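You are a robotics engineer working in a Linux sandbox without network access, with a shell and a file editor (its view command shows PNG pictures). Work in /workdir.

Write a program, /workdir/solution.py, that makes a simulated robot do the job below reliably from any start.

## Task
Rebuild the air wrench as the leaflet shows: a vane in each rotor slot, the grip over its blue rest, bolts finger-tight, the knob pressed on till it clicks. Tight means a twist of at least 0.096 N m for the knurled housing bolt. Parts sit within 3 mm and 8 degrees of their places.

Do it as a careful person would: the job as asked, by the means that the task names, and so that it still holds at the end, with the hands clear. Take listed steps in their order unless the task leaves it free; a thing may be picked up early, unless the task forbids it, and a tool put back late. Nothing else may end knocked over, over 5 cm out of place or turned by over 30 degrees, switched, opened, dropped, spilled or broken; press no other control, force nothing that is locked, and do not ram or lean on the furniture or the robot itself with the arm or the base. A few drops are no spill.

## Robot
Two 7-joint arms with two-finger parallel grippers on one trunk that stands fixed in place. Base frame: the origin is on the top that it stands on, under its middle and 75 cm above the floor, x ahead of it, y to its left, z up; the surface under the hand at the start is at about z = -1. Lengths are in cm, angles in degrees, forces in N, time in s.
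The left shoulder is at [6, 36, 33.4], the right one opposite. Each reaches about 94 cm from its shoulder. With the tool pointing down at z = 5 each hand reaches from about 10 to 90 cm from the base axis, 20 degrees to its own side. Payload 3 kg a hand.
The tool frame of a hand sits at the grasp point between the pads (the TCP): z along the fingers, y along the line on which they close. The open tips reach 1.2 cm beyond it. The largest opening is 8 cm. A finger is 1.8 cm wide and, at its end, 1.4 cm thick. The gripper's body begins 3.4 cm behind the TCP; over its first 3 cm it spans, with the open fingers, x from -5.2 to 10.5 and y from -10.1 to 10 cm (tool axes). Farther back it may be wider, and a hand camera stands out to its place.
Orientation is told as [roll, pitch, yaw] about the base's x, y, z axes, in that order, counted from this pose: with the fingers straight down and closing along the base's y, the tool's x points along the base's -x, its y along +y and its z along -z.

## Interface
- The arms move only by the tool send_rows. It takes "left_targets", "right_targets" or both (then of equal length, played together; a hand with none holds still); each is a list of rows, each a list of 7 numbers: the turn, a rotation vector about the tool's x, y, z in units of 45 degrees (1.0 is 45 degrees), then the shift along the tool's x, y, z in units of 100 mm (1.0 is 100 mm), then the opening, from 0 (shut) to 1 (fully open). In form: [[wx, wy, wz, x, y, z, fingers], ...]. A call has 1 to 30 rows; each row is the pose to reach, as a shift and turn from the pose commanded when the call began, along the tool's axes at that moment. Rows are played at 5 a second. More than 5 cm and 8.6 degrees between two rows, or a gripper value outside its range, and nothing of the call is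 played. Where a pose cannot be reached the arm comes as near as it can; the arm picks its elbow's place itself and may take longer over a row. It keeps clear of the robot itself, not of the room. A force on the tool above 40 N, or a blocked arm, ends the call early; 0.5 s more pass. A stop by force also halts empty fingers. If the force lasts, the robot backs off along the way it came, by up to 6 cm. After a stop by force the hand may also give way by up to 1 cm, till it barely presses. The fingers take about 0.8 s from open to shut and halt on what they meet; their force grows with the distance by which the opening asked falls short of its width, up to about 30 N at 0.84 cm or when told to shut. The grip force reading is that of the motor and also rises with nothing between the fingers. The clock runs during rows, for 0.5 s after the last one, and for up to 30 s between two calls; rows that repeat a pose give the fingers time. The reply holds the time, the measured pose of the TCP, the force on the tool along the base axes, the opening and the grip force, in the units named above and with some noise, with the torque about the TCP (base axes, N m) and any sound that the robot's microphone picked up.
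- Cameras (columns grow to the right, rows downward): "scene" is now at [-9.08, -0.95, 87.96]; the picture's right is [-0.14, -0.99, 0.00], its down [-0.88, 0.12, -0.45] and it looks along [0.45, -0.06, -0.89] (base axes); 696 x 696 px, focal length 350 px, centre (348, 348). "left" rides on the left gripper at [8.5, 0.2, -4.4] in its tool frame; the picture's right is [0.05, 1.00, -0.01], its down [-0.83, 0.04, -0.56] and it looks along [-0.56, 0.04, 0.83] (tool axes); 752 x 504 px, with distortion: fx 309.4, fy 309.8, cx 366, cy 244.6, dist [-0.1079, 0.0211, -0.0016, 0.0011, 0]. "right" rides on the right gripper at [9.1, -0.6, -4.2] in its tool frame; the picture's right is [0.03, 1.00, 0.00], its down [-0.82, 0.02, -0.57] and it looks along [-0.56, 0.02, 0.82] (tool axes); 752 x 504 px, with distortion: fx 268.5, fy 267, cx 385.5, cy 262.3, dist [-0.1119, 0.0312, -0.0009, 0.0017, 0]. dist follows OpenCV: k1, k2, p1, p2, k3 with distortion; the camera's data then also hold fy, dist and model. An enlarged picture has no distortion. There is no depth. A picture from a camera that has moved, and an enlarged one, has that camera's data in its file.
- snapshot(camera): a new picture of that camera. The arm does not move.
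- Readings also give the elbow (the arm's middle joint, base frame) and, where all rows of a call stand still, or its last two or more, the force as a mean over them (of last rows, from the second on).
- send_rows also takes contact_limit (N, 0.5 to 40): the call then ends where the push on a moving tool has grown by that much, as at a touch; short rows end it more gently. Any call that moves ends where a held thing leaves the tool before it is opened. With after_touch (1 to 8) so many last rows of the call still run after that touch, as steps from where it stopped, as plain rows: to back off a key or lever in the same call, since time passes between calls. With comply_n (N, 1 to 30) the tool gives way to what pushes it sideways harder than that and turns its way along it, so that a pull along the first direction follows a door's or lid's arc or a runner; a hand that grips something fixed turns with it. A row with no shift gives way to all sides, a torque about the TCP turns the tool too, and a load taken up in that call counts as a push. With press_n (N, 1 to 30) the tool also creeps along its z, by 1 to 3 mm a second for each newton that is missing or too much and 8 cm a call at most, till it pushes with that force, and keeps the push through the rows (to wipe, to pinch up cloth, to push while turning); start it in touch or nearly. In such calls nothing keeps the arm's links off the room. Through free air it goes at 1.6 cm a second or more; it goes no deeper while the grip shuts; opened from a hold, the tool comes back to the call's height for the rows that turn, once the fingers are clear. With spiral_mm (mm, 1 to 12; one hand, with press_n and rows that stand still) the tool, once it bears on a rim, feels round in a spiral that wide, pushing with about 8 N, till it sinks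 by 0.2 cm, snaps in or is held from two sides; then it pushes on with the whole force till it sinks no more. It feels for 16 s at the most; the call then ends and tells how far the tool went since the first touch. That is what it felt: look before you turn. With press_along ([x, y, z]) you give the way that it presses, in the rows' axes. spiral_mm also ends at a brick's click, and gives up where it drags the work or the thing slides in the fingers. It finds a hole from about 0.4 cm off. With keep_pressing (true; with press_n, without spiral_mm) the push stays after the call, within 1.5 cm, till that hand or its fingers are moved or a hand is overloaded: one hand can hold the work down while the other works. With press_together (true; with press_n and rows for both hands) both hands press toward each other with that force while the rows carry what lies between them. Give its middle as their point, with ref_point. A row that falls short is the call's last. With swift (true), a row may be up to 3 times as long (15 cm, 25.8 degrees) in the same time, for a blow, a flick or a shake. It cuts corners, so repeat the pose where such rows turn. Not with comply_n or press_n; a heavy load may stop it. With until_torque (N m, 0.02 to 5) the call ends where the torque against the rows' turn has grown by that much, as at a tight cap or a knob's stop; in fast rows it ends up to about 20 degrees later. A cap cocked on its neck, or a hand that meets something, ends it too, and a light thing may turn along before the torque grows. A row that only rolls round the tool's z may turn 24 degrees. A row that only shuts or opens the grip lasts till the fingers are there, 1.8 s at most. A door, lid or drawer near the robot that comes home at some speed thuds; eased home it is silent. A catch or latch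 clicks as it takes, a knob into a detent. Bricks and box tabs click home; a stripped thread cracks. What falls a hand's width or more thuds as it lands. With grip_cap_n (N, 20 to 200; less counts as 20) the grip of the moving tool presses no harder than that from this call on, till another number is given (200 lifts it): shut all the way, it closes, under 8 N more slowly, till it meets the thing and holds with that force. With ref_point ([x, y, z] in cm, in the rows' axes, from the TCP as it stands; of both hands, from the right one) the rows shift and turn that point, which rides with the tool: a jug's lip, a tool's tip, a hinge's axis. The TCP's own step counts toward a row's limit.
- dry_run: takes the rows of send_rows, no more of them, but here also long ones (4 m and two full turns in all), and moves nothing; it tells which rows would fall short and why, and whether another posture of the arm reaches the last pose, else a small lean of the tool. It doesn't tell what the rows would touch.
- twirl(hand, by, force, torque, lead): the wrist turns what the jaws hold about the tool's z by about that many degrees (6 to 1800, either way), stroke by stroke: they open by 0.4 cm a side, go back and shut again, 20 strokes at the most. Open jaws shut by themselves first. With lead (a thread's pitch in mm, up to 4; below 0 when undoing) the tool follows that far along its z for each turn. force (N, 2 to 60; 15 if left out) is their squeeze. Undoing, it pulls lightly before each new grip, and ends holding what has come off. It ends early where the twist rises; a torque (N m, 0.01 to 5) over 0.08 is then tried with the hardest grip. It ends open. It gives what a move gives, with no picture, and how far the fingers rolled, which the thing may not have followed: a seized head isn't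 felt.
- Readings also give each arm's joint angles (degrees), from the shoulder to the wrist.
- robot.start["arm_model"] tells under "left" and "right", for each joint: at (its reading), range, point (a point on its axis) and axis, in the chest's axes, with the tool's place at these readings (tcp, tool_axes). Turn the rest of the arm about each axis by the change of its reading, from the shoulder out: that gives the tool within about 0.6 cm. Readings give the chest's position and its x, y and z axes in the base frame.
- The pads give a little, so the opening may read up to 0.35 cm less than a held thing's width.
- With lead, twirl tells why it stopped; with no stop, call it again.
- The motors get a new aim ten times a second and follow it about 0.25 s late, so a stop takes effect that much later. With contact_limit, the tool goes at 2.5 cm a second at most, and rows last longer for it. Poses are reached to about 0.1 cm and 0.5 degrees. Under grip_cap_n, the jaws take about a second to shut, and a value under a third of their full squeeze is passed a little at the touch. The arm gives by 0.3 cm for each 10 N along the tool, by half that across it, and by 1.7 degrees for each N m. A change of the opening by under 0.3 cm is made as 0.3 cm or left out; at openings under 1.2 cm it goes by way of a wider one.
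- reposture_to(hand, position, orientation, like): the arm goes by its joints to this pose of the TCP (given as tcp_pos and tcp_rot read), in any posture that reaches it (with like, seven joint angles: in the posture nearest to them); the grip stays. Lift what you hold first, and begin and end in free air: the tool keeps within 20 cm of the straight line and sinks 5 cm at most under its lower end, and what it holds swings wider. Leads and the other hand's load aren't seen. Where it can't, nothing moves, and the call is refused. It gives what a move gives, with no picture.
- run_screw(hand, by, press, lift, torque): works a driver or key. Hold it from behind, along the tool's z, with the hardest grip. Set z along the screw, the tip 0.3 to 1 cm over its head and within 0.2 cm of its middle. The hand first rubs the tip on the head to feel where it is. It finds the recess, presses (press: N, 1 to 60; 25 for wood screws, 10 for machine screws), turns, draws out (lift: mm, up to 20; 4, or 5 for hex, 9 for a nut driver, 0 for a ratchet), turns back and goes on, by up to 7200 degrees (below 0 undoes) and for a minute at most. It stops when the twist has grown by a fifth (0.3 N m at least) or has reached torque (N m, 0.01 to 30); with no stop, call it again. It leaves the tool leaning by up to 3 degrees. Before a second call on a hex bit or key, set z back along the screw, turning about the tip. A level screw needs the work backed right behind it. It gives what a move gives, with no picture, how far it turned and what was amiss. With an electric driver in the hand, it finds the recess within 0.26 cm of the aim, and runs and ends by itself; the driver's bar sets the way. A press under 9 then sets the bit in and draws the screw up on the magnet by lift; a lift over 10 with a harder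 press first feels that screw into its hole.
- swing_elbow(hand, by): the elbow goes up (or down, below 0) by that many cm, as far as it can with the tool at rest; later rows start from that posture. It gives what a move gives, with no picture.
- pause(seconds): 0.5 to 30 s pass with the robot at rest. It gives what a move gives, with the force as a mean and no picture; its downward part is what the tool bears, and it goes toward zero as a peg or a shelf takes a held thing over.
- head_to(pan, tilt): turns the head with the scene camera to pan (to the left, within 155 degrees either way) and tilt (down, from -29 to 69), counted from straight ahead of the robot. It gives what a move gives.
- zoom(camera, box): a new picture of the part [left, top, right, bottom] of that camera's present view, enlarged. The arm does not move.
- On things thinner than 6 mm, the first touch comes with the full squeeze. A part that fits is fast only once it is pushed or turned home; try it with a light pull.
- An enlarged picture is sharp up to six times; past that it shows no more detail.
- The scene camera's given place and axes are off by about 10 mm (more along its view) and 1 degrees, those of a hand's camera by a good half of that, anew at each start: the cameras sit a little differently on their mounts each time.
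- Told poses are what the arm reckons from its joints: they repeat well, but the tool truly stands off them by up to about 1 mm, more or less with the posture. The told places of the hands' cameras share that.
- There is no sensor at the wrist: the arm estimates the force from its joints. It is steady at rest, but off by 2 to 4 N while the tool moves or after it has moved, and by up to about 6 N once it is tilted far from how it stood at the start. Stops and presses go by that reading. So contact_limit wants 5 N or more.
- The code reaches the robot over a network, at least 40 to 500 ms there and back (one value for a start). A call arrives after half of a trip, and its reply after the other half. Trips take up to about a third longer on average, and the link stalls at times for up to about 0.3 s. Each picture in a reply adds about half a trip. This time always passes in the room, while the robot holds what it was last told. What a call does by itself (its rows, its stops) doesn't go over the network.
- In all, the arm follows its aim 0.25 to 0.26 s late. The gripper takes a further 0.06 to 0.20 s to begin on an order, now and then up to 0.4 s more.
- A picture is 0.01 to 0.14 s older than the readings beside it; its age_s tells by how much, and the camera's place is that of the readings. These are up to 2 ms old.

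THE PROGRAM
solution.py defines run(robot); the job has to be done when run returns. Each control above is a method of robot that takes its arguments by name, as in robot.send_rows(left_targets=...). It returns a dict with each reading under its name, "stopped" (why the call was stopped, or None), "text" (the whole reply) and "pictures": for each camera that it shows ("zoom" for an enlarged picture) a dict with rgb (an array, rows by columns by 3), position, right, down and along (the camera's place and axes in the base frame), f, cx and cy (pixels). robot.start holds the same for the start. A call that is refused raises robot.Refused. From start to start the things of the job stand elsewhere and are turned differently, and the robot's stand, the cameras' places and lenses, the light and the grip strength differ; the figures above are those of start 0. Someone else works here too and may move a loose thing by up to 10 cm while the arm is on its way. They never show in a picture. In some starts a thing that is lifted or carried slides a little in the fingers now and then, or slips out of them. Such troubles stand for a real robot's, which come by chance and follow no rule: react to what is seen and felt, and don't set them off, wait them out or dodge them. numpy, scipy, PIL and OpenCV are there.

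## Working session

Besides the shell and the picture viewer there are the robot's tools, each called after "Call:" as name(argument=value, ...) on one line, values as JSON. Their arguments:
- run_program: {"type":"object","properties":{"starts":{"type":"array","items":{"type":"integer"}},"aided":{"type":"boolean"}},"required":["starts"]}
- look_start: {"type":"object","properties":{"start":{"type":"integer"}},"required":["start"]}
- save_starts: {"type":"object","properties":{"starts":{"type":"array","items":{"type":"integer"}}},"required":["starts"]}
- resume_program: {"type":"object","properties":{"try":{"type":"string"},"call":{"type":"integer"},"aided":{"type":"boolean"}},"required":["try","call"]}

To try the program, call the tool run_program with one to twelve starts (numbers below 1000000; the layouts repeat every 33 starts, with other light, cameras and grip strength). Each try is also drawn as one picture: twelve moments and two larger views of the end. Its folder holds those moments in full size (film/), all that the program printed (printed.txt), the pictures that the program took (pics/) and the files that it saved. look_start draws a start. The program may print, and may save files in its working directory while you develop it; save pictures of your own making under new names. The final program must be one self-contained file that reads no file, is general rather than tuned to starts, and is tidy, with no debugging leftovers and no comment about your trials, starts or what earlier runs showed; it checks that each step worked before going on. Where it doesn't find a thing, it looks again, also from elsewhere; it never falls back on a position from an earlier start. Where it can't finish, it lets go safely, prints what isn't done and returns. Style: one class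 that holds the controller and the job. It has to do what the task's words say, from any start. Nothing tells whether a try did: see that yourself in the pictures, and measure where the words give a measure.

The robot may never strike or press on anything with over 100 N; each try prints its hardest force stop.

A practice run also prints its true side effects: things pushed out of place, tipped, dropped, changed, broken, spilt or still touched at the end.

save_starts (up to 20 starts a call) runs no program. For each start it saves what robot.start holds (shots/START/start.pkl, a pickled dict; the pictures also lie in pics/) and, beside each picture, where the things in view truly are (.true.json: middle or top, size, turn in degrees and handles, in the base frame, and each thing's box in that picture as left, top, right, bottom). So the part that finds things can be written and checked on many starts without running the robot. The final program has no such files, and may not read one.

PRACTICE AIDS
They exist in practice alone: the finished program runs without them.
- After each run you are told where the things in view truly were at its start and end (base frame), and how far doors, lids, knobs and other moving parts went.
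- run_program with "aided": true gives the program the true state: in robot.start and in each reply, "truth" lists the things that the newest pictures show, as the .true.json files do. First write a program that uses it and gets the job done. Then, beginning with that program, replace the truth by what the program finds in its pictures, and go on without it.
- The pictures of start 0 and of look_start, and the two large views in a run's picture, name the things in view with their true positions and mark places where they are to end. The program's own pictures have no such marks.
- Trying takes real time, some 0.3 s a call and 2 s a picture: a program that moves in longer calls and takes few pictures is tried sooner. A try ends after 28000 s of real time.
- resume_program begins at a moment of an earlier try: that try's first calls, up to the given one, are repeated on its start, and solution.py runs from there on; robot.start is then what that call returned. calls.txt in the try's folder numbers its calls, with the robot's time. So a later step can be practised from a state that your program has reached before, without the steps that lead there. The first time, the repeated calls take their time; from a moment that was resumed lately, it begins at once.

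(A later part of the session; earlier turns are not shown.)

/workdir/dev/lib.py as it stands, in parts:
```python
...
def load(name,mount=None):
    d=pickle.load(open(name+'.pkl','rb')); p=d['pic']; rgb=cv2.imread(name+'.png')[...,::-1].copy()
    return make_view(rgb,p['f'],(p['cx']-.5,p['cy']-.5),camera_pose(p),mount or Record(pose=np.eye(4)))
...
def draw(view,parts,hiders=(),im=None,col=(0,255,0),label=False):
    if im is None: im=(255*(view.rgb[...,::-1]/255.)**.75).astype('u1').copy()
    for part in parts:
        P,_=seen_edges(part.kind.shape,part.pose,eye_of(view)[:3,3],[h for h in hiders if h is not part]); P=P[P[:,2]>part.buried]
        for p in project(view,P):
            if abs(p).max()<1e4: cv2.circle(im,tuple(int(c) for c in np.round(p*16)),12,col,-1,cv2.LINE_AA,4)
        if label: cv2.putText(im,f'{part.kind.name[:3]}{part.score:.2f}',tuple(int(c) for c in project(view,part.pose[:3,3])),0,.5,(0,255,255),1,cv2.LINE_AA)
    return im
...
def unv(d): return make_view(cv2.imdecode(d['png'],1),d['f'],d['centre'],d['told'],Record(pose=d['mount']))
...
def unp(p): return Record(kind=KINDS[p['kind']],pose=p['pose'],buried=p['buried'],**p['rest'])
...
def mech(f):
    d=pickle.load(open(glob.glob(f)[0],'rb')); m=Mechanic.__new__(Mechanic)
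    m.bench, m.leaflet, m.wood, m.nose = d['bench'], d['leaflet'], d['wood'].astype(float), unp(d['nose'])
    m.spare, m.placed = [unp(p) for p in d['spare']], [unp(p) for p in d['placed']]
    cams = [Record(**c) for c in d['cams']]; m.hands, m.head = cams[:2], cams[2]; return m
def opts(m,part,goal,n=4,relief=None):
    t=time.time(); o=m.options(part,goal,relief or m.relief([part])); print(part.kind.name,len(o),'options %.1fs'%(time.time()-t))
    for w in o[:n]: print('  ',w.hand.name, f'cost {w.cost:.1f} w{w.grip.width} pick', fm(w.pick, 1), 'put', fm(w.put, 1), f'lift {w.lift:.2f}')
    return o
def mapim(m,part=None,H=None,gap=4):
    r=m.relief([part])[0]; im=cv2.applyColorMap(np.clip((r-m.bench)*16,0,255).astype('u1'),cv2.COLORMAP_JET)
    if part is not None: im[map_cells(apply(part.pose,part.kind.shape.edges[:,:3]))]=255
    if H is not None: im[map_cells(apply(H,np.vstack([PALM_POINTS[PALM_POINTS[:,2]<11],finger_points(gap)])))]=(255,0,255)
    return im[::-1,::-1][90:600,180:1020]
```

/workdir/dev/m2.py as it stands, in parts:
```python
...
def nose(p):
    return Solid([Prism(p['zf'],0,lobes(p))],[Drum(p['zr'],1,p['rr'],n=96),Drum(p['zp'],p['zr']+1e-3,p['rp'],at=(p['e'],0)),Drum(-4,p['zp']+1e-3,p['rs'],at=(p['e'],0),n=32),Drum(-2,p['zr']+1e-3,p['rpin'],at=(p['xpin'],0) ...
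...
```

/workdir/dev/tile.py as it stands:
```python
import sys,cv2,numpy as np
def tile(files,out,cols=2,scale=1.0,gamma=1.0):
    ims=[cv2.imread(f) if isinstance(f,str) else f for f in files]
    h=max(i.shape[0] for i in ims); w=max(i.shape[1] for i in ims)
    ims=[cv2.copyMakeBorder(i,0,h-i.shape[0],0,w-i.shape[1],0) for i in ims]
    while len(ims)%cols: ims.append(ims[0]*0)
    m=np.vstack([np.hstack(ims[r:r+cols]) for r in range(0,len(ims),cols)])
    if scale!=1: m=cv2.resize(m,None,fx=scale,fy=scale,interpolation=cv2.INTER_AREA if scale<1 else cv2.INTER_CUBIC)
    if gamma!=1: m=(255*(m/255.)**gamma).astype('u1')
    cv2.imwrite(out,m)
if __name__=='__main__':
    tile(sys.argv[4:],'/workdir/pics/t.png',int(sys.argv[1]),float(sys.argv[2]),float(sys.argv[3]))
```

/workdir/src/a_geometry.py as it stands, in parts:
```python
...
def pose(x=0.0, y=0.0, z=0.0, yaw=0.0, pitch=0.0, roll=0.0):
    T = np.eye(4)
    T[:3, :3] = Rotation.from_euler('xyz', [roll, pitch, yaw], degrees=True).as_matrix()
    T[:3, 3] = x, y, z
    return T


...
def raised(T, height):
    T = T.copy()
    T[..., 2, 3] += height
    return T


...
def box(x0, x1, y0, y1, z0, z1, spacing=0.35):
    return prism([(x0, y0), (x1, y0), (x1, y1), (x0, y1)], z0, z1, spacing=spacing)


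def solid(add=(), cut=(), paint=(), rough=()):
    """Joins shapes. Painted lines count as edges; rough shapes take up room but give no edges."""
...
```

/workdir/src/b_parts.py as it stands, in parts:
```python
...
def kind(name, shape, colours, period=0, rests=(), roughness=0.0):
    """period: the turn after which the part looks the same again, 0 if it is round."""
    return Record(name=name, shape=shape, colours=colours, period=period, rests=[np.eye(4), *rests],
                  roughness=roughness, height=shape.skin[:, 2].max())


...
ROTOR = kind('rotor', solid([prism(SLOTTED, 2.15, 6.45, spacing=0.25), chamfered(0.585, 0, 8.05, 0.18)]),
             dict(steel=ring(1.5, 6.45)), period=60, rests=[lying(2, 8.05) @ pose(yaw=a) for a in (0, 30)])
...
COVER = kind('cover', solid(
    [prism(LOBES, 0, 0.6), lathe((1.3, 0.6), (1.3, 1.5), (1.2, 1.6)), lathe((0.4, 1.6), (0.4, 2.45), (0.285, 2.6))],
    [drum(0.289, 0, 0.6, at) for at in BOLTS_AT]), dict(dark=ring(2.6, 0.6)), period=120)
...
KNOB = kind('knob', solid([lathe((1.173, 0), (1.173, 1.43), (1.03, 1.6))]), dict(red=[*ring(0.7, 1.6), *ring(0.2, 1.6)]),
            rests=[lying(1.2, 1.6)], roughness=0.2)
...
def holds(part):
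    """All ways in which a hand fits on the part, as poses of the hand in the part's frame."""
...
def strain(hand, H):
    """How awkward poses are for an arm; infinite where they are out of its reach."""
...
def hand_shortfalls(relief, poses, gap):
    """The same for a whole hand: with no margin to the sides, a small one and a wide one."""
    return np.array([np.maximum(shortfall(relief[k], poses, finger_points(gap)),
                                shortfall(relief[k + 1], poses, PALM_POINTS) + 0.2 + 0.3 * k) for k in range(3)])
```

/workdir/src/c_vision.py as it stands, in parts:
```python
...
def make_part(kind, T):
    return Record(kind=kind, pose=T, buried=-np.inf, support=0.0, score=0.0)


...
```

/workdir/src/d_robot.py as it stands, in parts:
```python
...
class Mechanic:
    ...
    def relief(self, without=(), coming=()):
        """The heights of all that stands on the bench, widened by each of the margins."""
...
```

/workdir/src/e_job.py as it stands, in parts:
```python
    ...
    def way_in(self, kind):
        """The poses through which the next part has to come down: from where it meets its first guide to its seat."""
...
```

```bash
cd /workdir/dev; ls ../runs/031_start6/ | grep -i "hous\|c0898\|c0924"; cat > t9.py <<'E'
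from lib import *
ims=[]
NECK=kind('neck',solid([box(-6.3, -3.3, -1.5, 1.5, 1, 5.3), box(-14, -6.3, -1.8, 1.8, 1.9, 5.4)]),{})
for f in ('031_start6/c0898','031_start6/c0924'):
    vs,p,b=pickle.load(open(f'../runs/{f}.pkl','rb')); p=unp(p)
    for v in vs:
        v=unv(v); ims.append(draw(v,[p,make_part(NECK,p.pose)]))
for i,im in enumerate(ims): cv2.imwrite(f'/tmp/a{i}.png',im)
E
python3 t9.py; python3 tile.py 2 1 1 /tmp/a[0-3].png
```

```text
c0898.pkl
c0924.pkl
o0898_closehousing.jpg
o0900_stillhousing.jpg
o0924_closehousing.jpg
o0926_stillhousing.jpg
o0936_loadhousing.jpg
o0942_loadhousing.jpg
o0949_loadhousing.jpg
o0970_seathousing.jpg
```

View /workdir/pics/t.png

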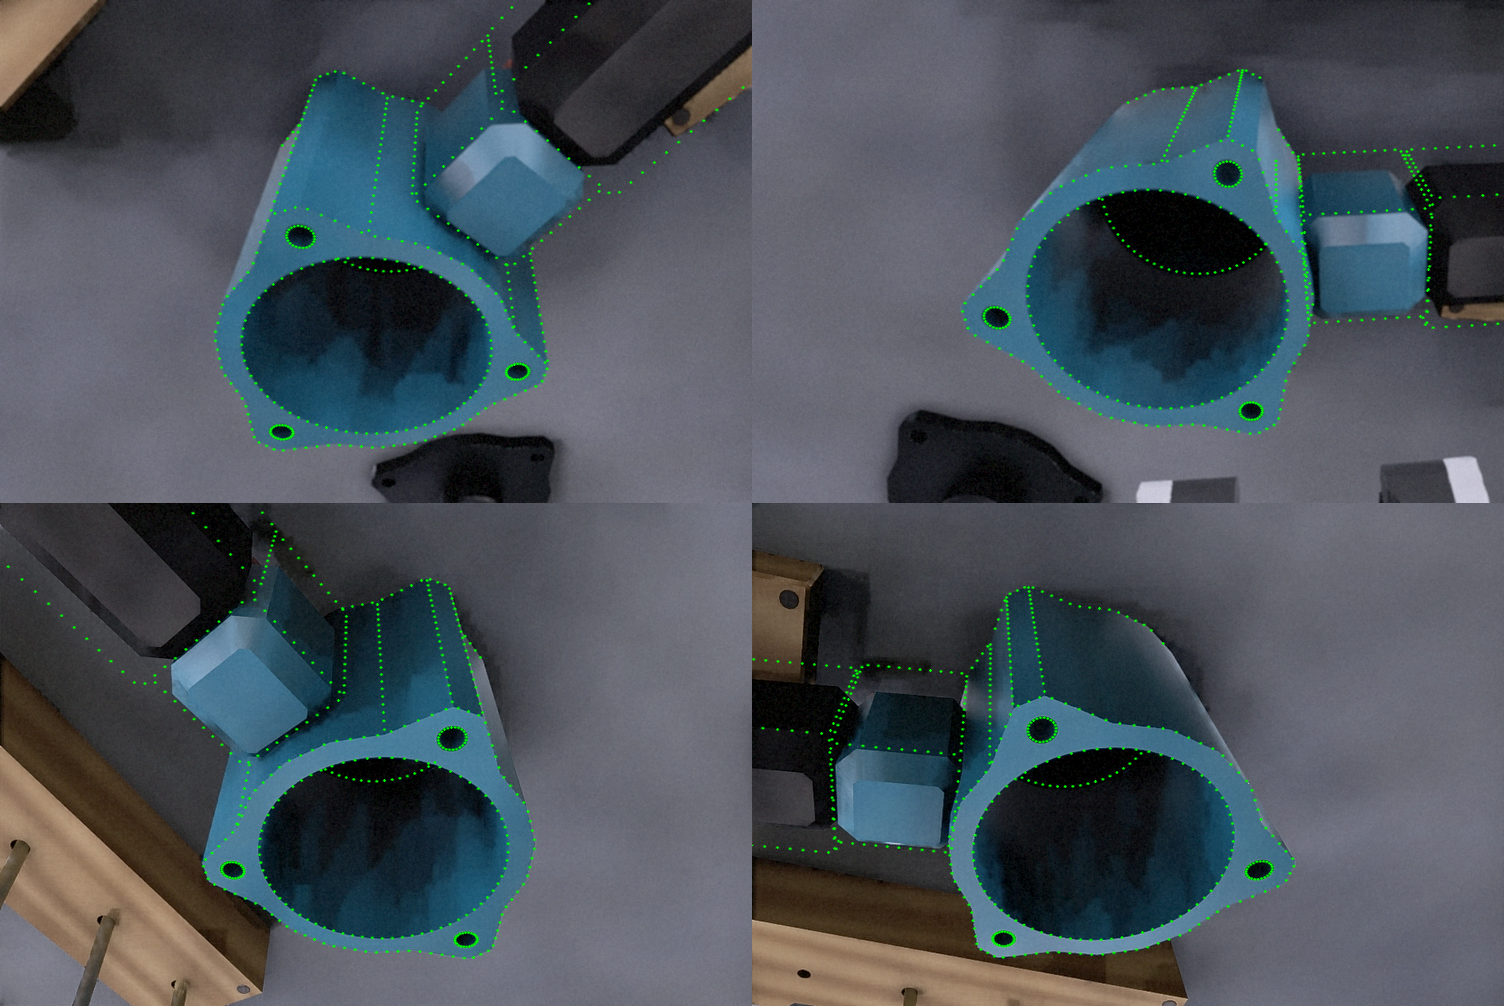

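```bash
cd /workdir; dev/lg 031_start1 140 | sed -n '/=== pin/,/SEATED pin/p;/=== vane 8/,/=== vane 9/p;/=== vane 10/,/^\[7[0-9][0-9] /p' | head -60; ls runs/031_start1 | grep "^o01[5-7]\|^o05[3-7]\|^o06[4-9]" | tr '\n' ' '
```

```text
[145 228s] ===== pin 1 wall 279
[147 228s] plan pin (24.59,-22.31,-0.75|y0.4 l0.2) right cost 2.5 w0.4 pick (24.6,-22.2,4.0|y50.3 l29.9) put (37.6,-6.5,9.0|y83.1 l30.0) lif
[150 234s] close True (24.53,-22.31,-0.76|y0.4 l0.3) chg (-0.06,-0.01,-0.01|-0.1,0.5,-0.0) sup 0.70
[152 236s] still True (0.03,0.00,0.00|-0.0,-0.0,-0.0) sup 0.62
[159 246s] show SLID (-0.28,-0.33,-1.43|0.1,0.7,-0.1) sup 0.46
[165 254s] load SLID (0.32,0.38,-0.49|0.7,-1.0,0.0) sup 0.60
[170 260s] show ok (0.00,-0.02,0.02|-0.1,-0.1,-0.1) sup 0.66
[174 265s] load ok (0.02,0.02,0.01|-0.1,0.0,-0.0) sup 0.62
[182 274s]   push 10N left 0.06: -0.01/0 -0.51/3 -0.61/4 -0.64/6 -0.64/-0 xy [2.38 0.03] F [ 1. -1.  8.]
[184 274s] load ok (-0.01,-0.01,-0.01|0.1,-0.1,-0.0) sup 0.68
[189 280s]   push 25N left -0.03: -0.66/7 -0.81/11 -1.04/13 -1.13/13 -1.13/0 xy [2.37 0.01] F [ 1.  0. 15.]
[189 280s] let go at (2.37,0.01,-1.13|y129.8 l0.2) F [1.3, 1.9, 0.6]
[202 294s]   push 25N left 0.39: 5.64/-2 5.54/8 5.51/14 5.51/20 5.49/26 5.55/1 xy [ 2.39 -0.04] F [ 3.  1. 24.]
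[206 297s] SEATED pin (0.00,0.00,0.00|0.2,-0.1,-0.0) in nose (2.42,0.00,-1.10|y-0.0 l0.2) sup 0.62
[515 666s] ===== vane 8 wall 856
[517 666s] plan vane (26.93,5.94,-0.16|y-6.9 l0.8) left cost 2.1 w0.25 pick (26.5,5.9,4.4|y-6.9 l0.8) put (37.0,-2.4,10.5|y-65.8 l0.0) lift 
[523 677s] close True (27.07,5.79,-0.25|y-3.3 l1.1) chg (0.16,-0.14,-0.09|-1.5,-0.9,3.6) sup 0.44
[525 678s] still True (0.04,0.03,-0.00|0.0,-0.0,0.0) sup 0.44
[532 686s] show SLID (-0.10,0.04,0.20|0.3,0.7,-0.0) sup 0.59
[538 694s] load ok (0.00,0.00,-0.00|0.0,-0.0,-0.0) sup 0.44
[544 701s]   push 4N left -0.03: 5.10/-1 4.47/1 xy [-1.44 -0.85] F [ 1. -0.  1.]
[546 701s] load ok (-0.01,0.01,-0.01|0.0,0.0,-0.0) sup 0.40
[555 712s]   push 6N left -0.05: 4.09/-1 1.75/-0 xy [-1.39 -0.82] F [-0. -1. -2.]
[555 712s] let go at (-1.39,-0.82,1.75|y30.8 l0.1) F [-0.7, -0.5, -1.1]
[560 716s] NOT SEATED vane (0.14,0.03,0.74|1.0,0.2,-2.5) in nose (-1.53,-0.95,1.24|y-151.7 l1.0) sup 0.42
[571 730s]   push 12N left 0.53: 5.82/1 4.94/4 4.93/10 4.93/15 4.94/0 xy [-1.67 -1.26] F [-1.  4. 17.]
[575 733s] SEATED vane (0.02,-0.04,0.14|-0.1,0.6,-2.2) in nose (-1.46,-0.84,0.64|y-151.1 l0.6) sup 0.51
[575 733s] ===== vane 9 wall 969
[618 778s] ===== vane 10 wall 1027
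[623 787s] plan vane (27.66,14.96,-0.17|y-171.4 l2.0) right cost 4.2 w0.25 pick (28.1,15.2,4.4|y-171.4 l2.0) put (36.8,-5.8,10.5|y54.3 l0.0)
[630 798s] close True (27.58,15.15,-0.16|y-172.3 l2.5) chg (0.05,-0.20,0.02|-3.9,-0.5,-0.9) sup 0.45
[632 800s] still True (0.04,0.00,-0.00|-0.0,0.0,0.0) sup 0.44
[638 810s]    send_rows right {} [36.09, 0.74, 15.99] F [0.8, -0.1, -1.4] gap 0.0 stopped in row 10 (right hand): the held thing left the to
[643 822s] let go at (1.31,-0.68,7.44|y126.4 l0.2) F [2.3, -1.3, 0.4]
[646 826s] TROUBLE LookupError('the vane is not in the fingers')
[653 841s] ===== vane 10 wall 1076
[661 841s] find_parts 5 None hou(35.5,-31.8,-0.6|y-93.4 l0.9)0.71 rea(45.6,26.1,-0.7|y-165.9 l0.6)0.72 bea(14.5,-2.2,-0.7|y-0.0 l0.1)0.69
[672 863s] find_parts 1 -96.90173789996446 
[687 896s] find_parts 1 None 
[702 928s] find_parts 1 None 
[980 1540s] ===== vane 10 wall 1630
[980 1540s] plan vane (57.72,8.94,-0.45|y64.0 l93.8) NONE
[980 1540s] ASIDE vane
[980 1540s] plan vane (57.72,8.94,-0.45|y64.0 l93.8) NONE
[980 1540s] plan vane (57.72,8.94,-0.45|y64.0 l93.8) NONE
[980 1540s] plan vane (57.72,8.94,-0.45|y64.0 l93.8) NONE
[980 1540s] plan vane (57.72,8.94,-0.45|y64.0 l93.8) NONE
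[980 1540s] plan vane (57.72,8.94,-0.45|y64.0 l93.8) NONE
[980 1540s] plan vane (57.72,8.94,-0.45|y64.0 l93.8) NONE
[980 1540s] plan vane (57.72,8.94,-0.45|y64.0 l93.8) NONE
[980 1540s] plan vane (57.72,8.94,-0.45|y64.0 l93.8) NONE
[980 1540s] plan vane (57.72,8.94,-0.45|y64.0 l93.8) NONE
[980 1540s] TROUBLE LookupError('there is no way to take the vane')
[982 1542s]    reposture_to right {'hand': 'right', 'position': [50.0, -52.0, 40.0], 'orientation': [0, 0, 0], 'like': [-20, -10, 0, 120, 0,
[984 1544s]    reposture_to left {'hand': 'left', 'position': [50.0, 52.0, 40.0], 'orientation': [0, 0, 0], 'like': [20, -10, 0, 120, 0, 65,
[984 1545s] ===== vane 10 wall 1635
[984 1545s] plan vane (57.72,8.94,-0.45|y64.0 l93.8) NONE
[984 1545s] ASIDE vane
[984 1545s] plan vane (57.72,8.94,-0.45|y64.0 l93.8) NONE
[984 1545s] plan vane (57.72,8.94,-0.45|y64.0 l93.8) NONE
o0150_closepin.jpg o0152_stillpin.jpg o0159_loadpin.jpg o0165_loadpin.jpg o0170_loadpin.jpg o0174_loadpin.jpg o0532_loadvane.jpg o0538_loadvane.jpg o0546_loadvane.jpg o0560_seatvane.jpg o0575_seatvane.jpg o0661_find.jpg o0672_find.jpg o0687_find.jpg 
```

```bash
cd /workdir; R=runs/031_start1; python3 dev/tile.py 1 0.8 1 $R/o0159_loadpin.jpg $R/o0170_loadpin.jpg $R/o0702_find.jpg; grep -n "^63[3-9] \|^64[0-3] " $R/calls.txt
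```

```text
633:633 802.1 s send_rows
634:634 803.2 s send_rows
635:635 805.2 s send_rows
636:636 805.4 s dry_run
637:637 809.6 s send_rows
638:638 812.1 s send_rows
639:639 812.2 s dry_run
640:640 814.8 s send_rows
641:641 815.1 s dry_run
642:642 818.5 s send_rows
643:643 821.6 s send_rows
```

View /workdir/pics/t.png

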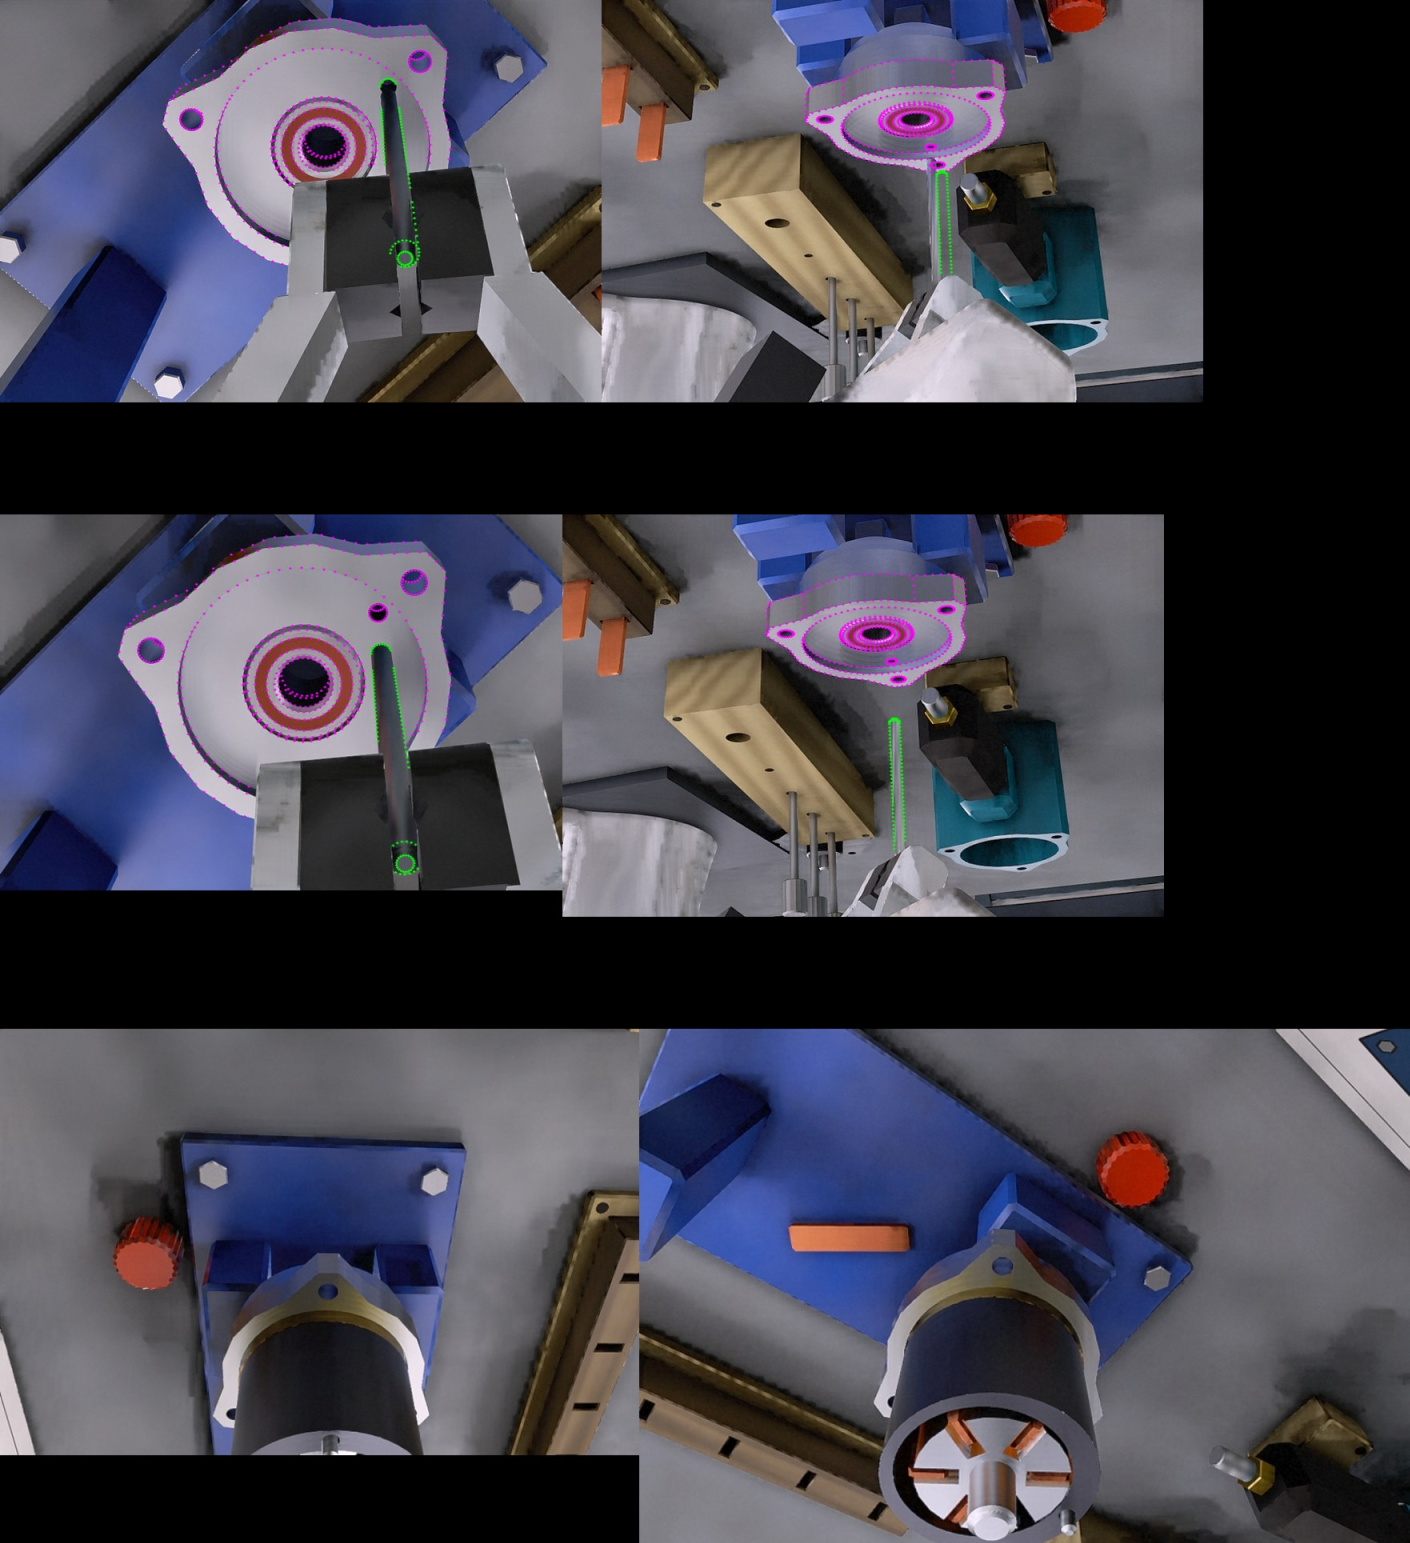

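```bash
cd /workdir/dev
cat > t10.py <<'E'
from lib import *
m=mech('../runs/031_start2/s03*'); p=[p for p in m.spare if p.kind is ROTOR][0]
opts(m,p,m.way_in(ROTOR)[-1]); a=mapim(m,p)
rel=m.relief([p])
for g in ROTOR.grips:
    G=np.array([w.pose for w in holds(p) if w.grip is g]); H=p.pose@G
    sf=hand_shortfalls(rel,H,g.opening)[0]
    print(g.width,len(G),'free',(sf<=0).sum(),[np.isfinite(np.max([strain(h,raised(H,z)) for z in (0,7,14)],0)).sum() for h in m.hands],[(np.isfinite(strain(h,H))&(sf<=0)).sum() for h in m.hands])
m=mech('../runs/031_start1/s00*'); p=[p for p in m.spare if p.kind is KNOB][0]
opts(m,p,raised(m.nose.pose,9)); rel=m.relief([p]); W=holds(p); H=p.pose@np.array([w.pose for w in W]); sf=hand_shortfalls(rel,H,3.25)[0]
for k in np.argsort(sf)[:4]: print(W[k].yaw,W[k].tilt,sf[k])
for q in m.spare:
    if q.kind in (COVER,): opts(m,q,raised(m.nose.pose,9),2)
cv2.imwrite('../pics/t.png',np.hstack([a,mapim(m,p,H[sf.argmin()],3.25)]))
E
python3 t10.py
```

```text
Traceback (most recent call last):
  File "/workdir/dev/t10.py", line 2, in <module>
    m=mech('../runs/031_start2/s03*'); p=[p for p in m.spare if p.kind is ROTOR][0]
                                         ~~~~~~~~~~~~~~~~~~~~~~~~~~~~~~~~~~~~~~~^^^
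IndexError: list index out of range
```

View /workdir/pics/t.png

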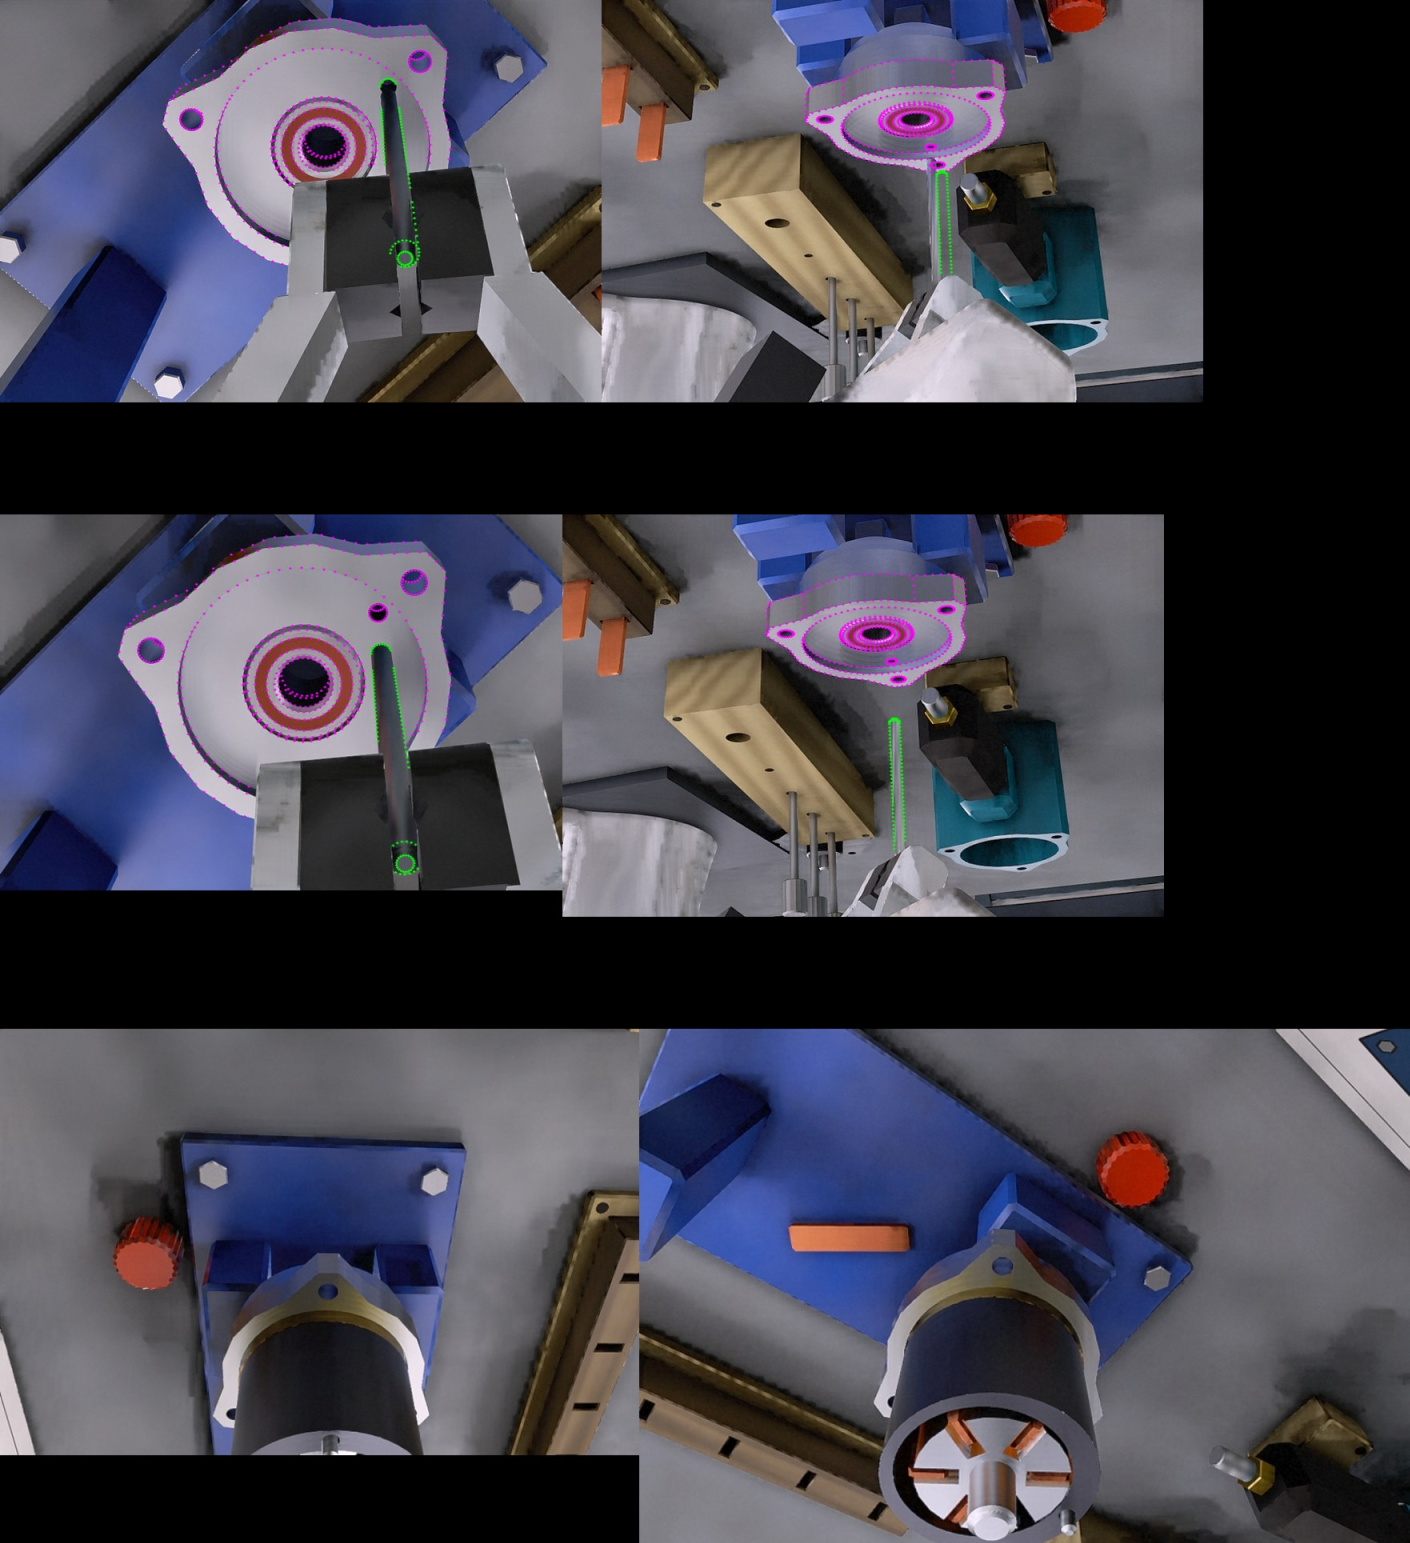

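```bash
cd /workdir/dev; sed -i 's/start2\/s03\*/start2\/s03_47*/' t10.py; python3 t10.py; grep -c "  dry" ../runs/031_start2/log.txt;  dev_lg=1; ./lg 031_start2 200 | sed -n '/=== rotor/,/NONE/p' | head -12
```

```text
rotor 0 options 0.4s
4 612 free 2 [np.int64(146), np.int64(64)] [np.int64(0), np.int64(0)]
1.17 252 free 19 [np.int64(34), np.int64(21)] [np.int64(1), np.int64(1)]
4 540 free 1 [np.int64(147), np.int64(62)] [np.int64(0), np.int64(0)]
1.17 144 free 0 [np.int64(85), np.int64(19)] [np.int64(0), np.int64(0)]
knob 0 options 0.2s
0 10 0.04750149350350413
350 10 0.04755279042658406
340 10 0.3067086158772886
10 10 0.3083190814408406
0
[290 420s] ===== rotor 3 wall 517
[304 434s] find_parts 7 None hou(34.8,-42.0,-0.8|y-101.1 l0.6)0.68 cov(47.2,-36.5,-0.6|y38.2 l0.4)0.55 cyl(47.9,14.6,-0.7|y157.5 l0.5)0.74 rea(32.3,29.0,-0.6|y-164.8 l0.6)0.75 bea(40.3,21.2,-0.6|y0.0 
[304 434s] plan rotor (19.69,-42.99,-0.65|y22.3 l0.7) NONE
[315 465s] ===== rotor 3 wall 572
[315 465s] plan rotor (19.69,-42.99,-0.65|y22.3 l0.7) NONE
[319 474s] ===== rotor 3 wall 580
[319 474s] plan rotor (19.69,-42.99,-0.65|y22.3 l0.7) NONE
[323 480s] ===== rotor 3 wall 586
[323 480s] plan rotor (19.69,-42.99,-0.65|y22.3 l0.7) NONE
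[327 485s] ===== rotor 3 wall 592
[327 485s] plan rotor (19.69,-42.99,-0.65|y22.3 l0.7) NONE
[331 491s] ===== rotor 3 wall 598
```

View /workdir/pics/t.png

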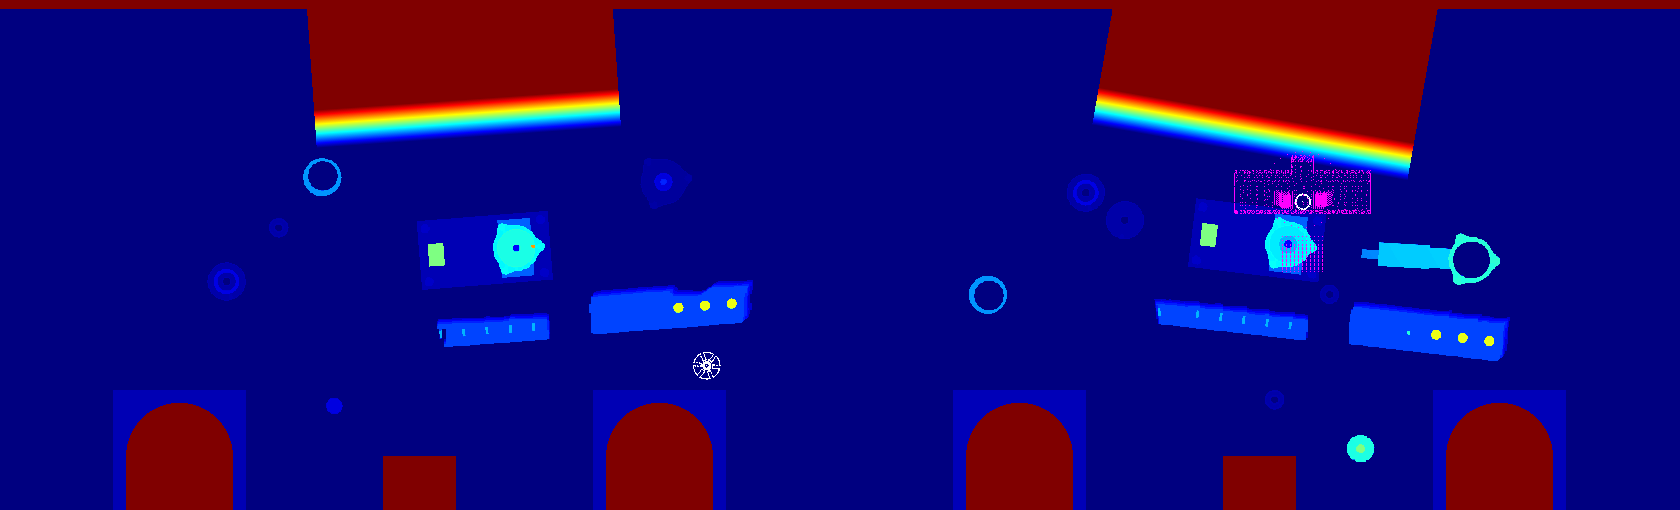

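```bash
cd /workdir; python3 dev/tile.py 1 0.85 1 runs/031_start4/o0704_loadvane.jpg runs/031_start5/o0595_loadvane.jpg runs/031_start7/o0753_seatvane.jpg
```

```text
(no output)
```

View /workdir/pics/t.png

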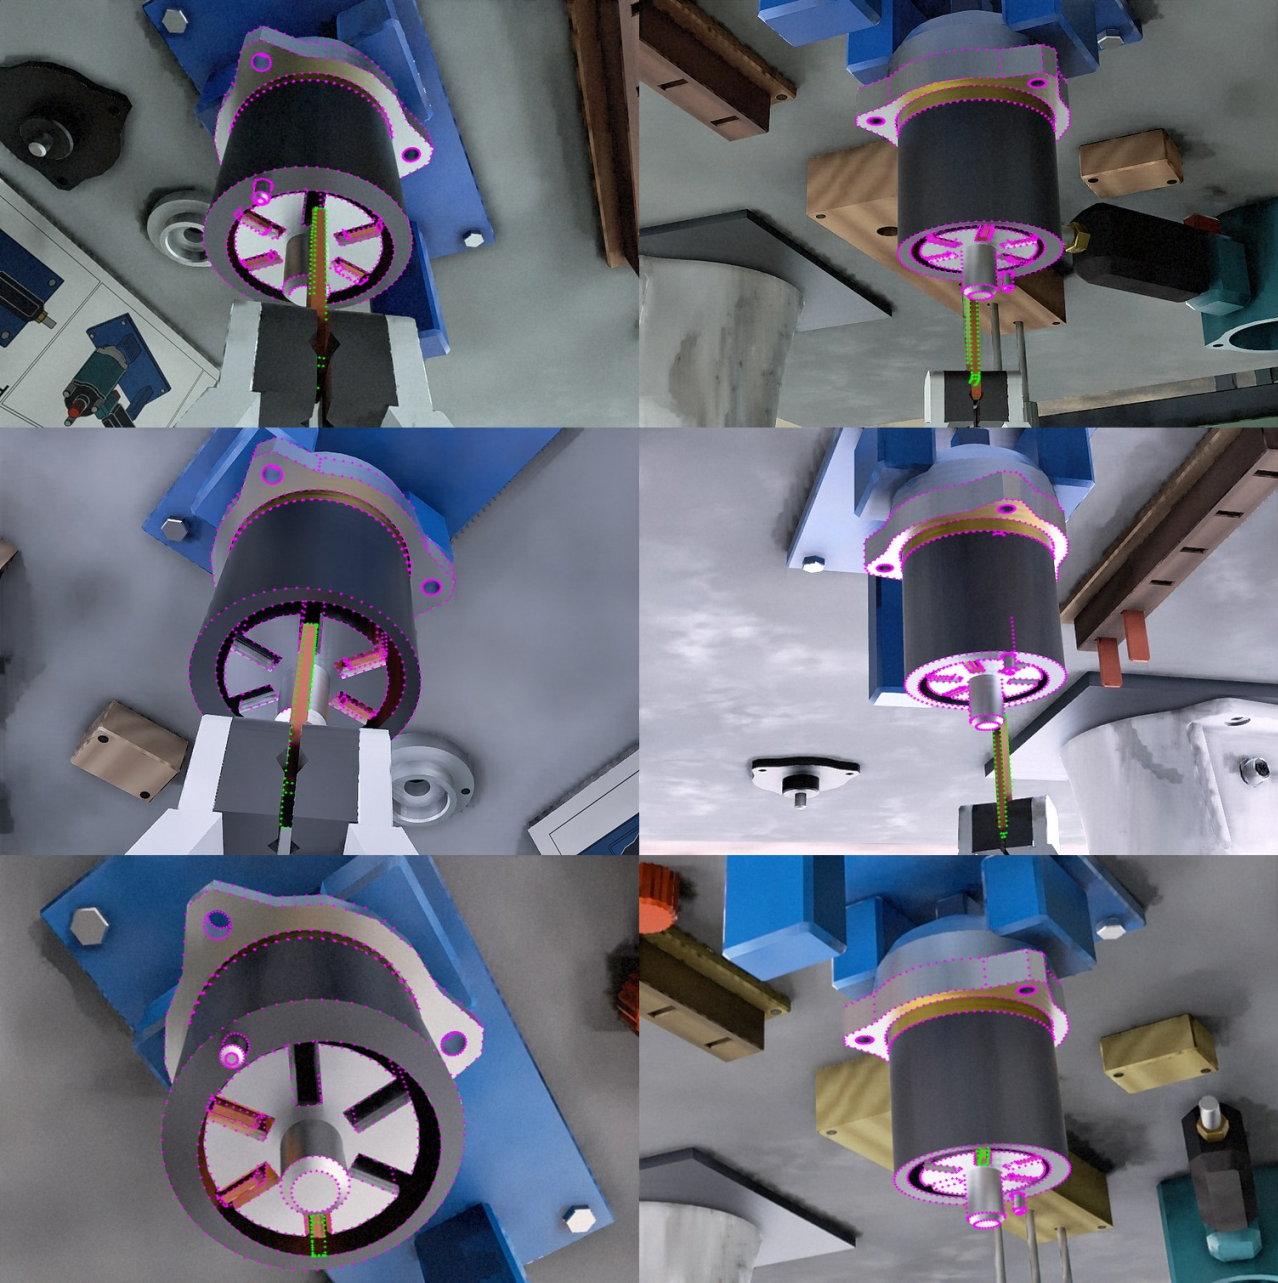

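```bash
cd /workdir/dev; ./lg 031_start8 150 | sed -n '/=== vane 5/,/=== vane 6/p'; ./lg 031_start0 200 | sed -n '/=== tighten/,$p' | grep -v "until_torque\|reposture" | cut -c1-60,100-190 | head -12;  grep "  dry" ../runs/031_start0/log.txt | tail -12 | cut -c1-190 | head -7; python3 tile.py 1 1 1 ../runs/031_start8/o049[0-9]_loadvane.jpg
```

```text
[463 691s] ===== vane 5 wall 817
[467 696s] plan vane (17.75,-0.26,0.20|y3.0 l0.5) right cost 6.3 w0.25 pick (18.3,-0.3,4.8|y3.0 l10.2) put (30.1,1.4,10.8|y124.5 l10.0) lift 1.44
[473 707s] close True (17.72,-0.39,-0.02|y2.6 l1.9) chg (-0.03,-0.13,-0.22|-2.1,0.7,-0.4) sup 0.44
[475 708s] still True (0.09,0.01,0.00|-0.0,-0.0,-0.0) sup 0.41
[483 721s] show SLID (-0.01,0.14,0.26|0.3,-1.2,-0.0) sup 0.57
[487 726s] load ok (-0.01,-0.02,-0.01|-0.1,0.0,-0.0) sup 0.43
[492 733s]   push 4N left -0.05: 5.13/0 4.45/-2 xy [1.23 0.78] F [-2. -2.  1.]
[494 733s] load ok (0.01,0.01,-0.00|-0.0,-0.0,-0.0) sup 0.39
[502 750s]   push 6N left 1.04: 4.21/-0 3.30/7 3.29/7 3.27/7 3.29/0 xy [1.18 0.8 ] F [-3. -6.  9.]
[502 750s] let go at (1.18,0.80,3.29|y-148.9 l0.2) F [-2.0, -2.0, 0.5]
[507 754s] SEATED vane (-0.01,0.05,-0.01|-0.5,-0.9,1.1) in nose (1.19,0.85,0.49|y32.4 l1.0) sup 0.59
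[507 754s] ===== vane 6 wall 973
[1171 1888s] ===== tighten wall 2817
[1177 1900s]    twirl left {'hand': 'left', 'by': 1100, 'for.77] F [-0.4, 5.3, 0.3] gap 2.2 None {'fingers rolled': 1090.0, 'strokes': 7}
[1183 1975s]    twirl left {'hand': 'left', 'by': 1100, 'for4.95] F [-1.2, 5.4, 0.6] gap 2.15 None {'fingers rolled': 1090.0, 'strokes': 7}
[1192 2053s]    twirl left {'hand': 'left', 'by': 1100, 'for5.12] F [0.0, 3.2, 0.1] gap 2.12 it turns too hard, or the strokes slip, at about 0.18 N m 
[1207 2138s] SEATED bolt (0.00,-0.00,0.00|-0.2,-0.1,-0.0) in 0.37
[1207 2138s] ===== tighten wall 3077
[1212 2149s]    twirl left {'hand': 'left', 'by': 1100, 'for.72] F [-0.3, 1.7, 2.0] gap 2.2 None {'fingers rolled': 1030.0, 'strokes': 7}
[1215 2210s] TROUBLE LookupError('the fingers did not get to
[1224 2229s] ===== tighten wall 3149
[1234 2249s]    twirl left {'hand': 'left', 'by': 1100, 'for.89] F [-1.1, 4.3, 1.3] gap 2.15 None {'fingers rolled': 1030.0, 'strokes': 7}
[1237 2310s] TROUBLE LookupError('the fingers did not get to
[1248 2332s] ===== tighten wall 3233
[1213 2210s]   dry left left hand would fall short: row 2, 3, 4, 5, 6 (row 2: joint 2, 7 at its end (1 is at the shoulder); short by 0.2 cm and 19.0 degrees; another posture of the arm reach
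[1214 2210s]   dry left left hand would fall short: row 2, 3, 4, 5, 6 (row 2: joint 7 at its end (1 is at the shoulder); short by 1.1 cm and 20.0 degrees; another posture of the arm reaches 
[1215 2210s]   dry left left hand would fall short: row 2, 3, 4, 5, 6 (row 2: joint 2, 7 at its end (1 is at the shoulder); short by 1.0 cm and 19.0 degrees; another posture of the arm reach
[1220 2220s]   dry left left hand would fall short: row 3, 4, 5, 6, 7, 8, 9, 10, 11, 12 (row 3: joint 2, 7 at its end (1 is at the shoulder); short by 3.4 cm and 10.0 degrees; another postur
[1221 2220s]   dry left left hand would fall short: row 3, 4, 5, 6, 7, 8, 9, 10, 11, 12 (row 3: joint 2, 7 at its end (1 is at the shoulder); short by 7.6 cm and 14.0 degrees; another postur
[1222 2220s]   dry left left hand would fall short: row 3, 4, 5, 6, 7, 8, 9, 10, 11, 12 (row 3: joint 2, 7 at its end (1 is at the shoulder); short by 5.6 cm and 13.0 degrees; another postur
[1235 2310s]   dry left left hand would fall short: row 2, 3, 4, 5, 6 (row 2: joint 7 at its end (1 is at the shoulder); short by 0.2 cm and 19.0 degrees; another posture of the arm reaches 
```

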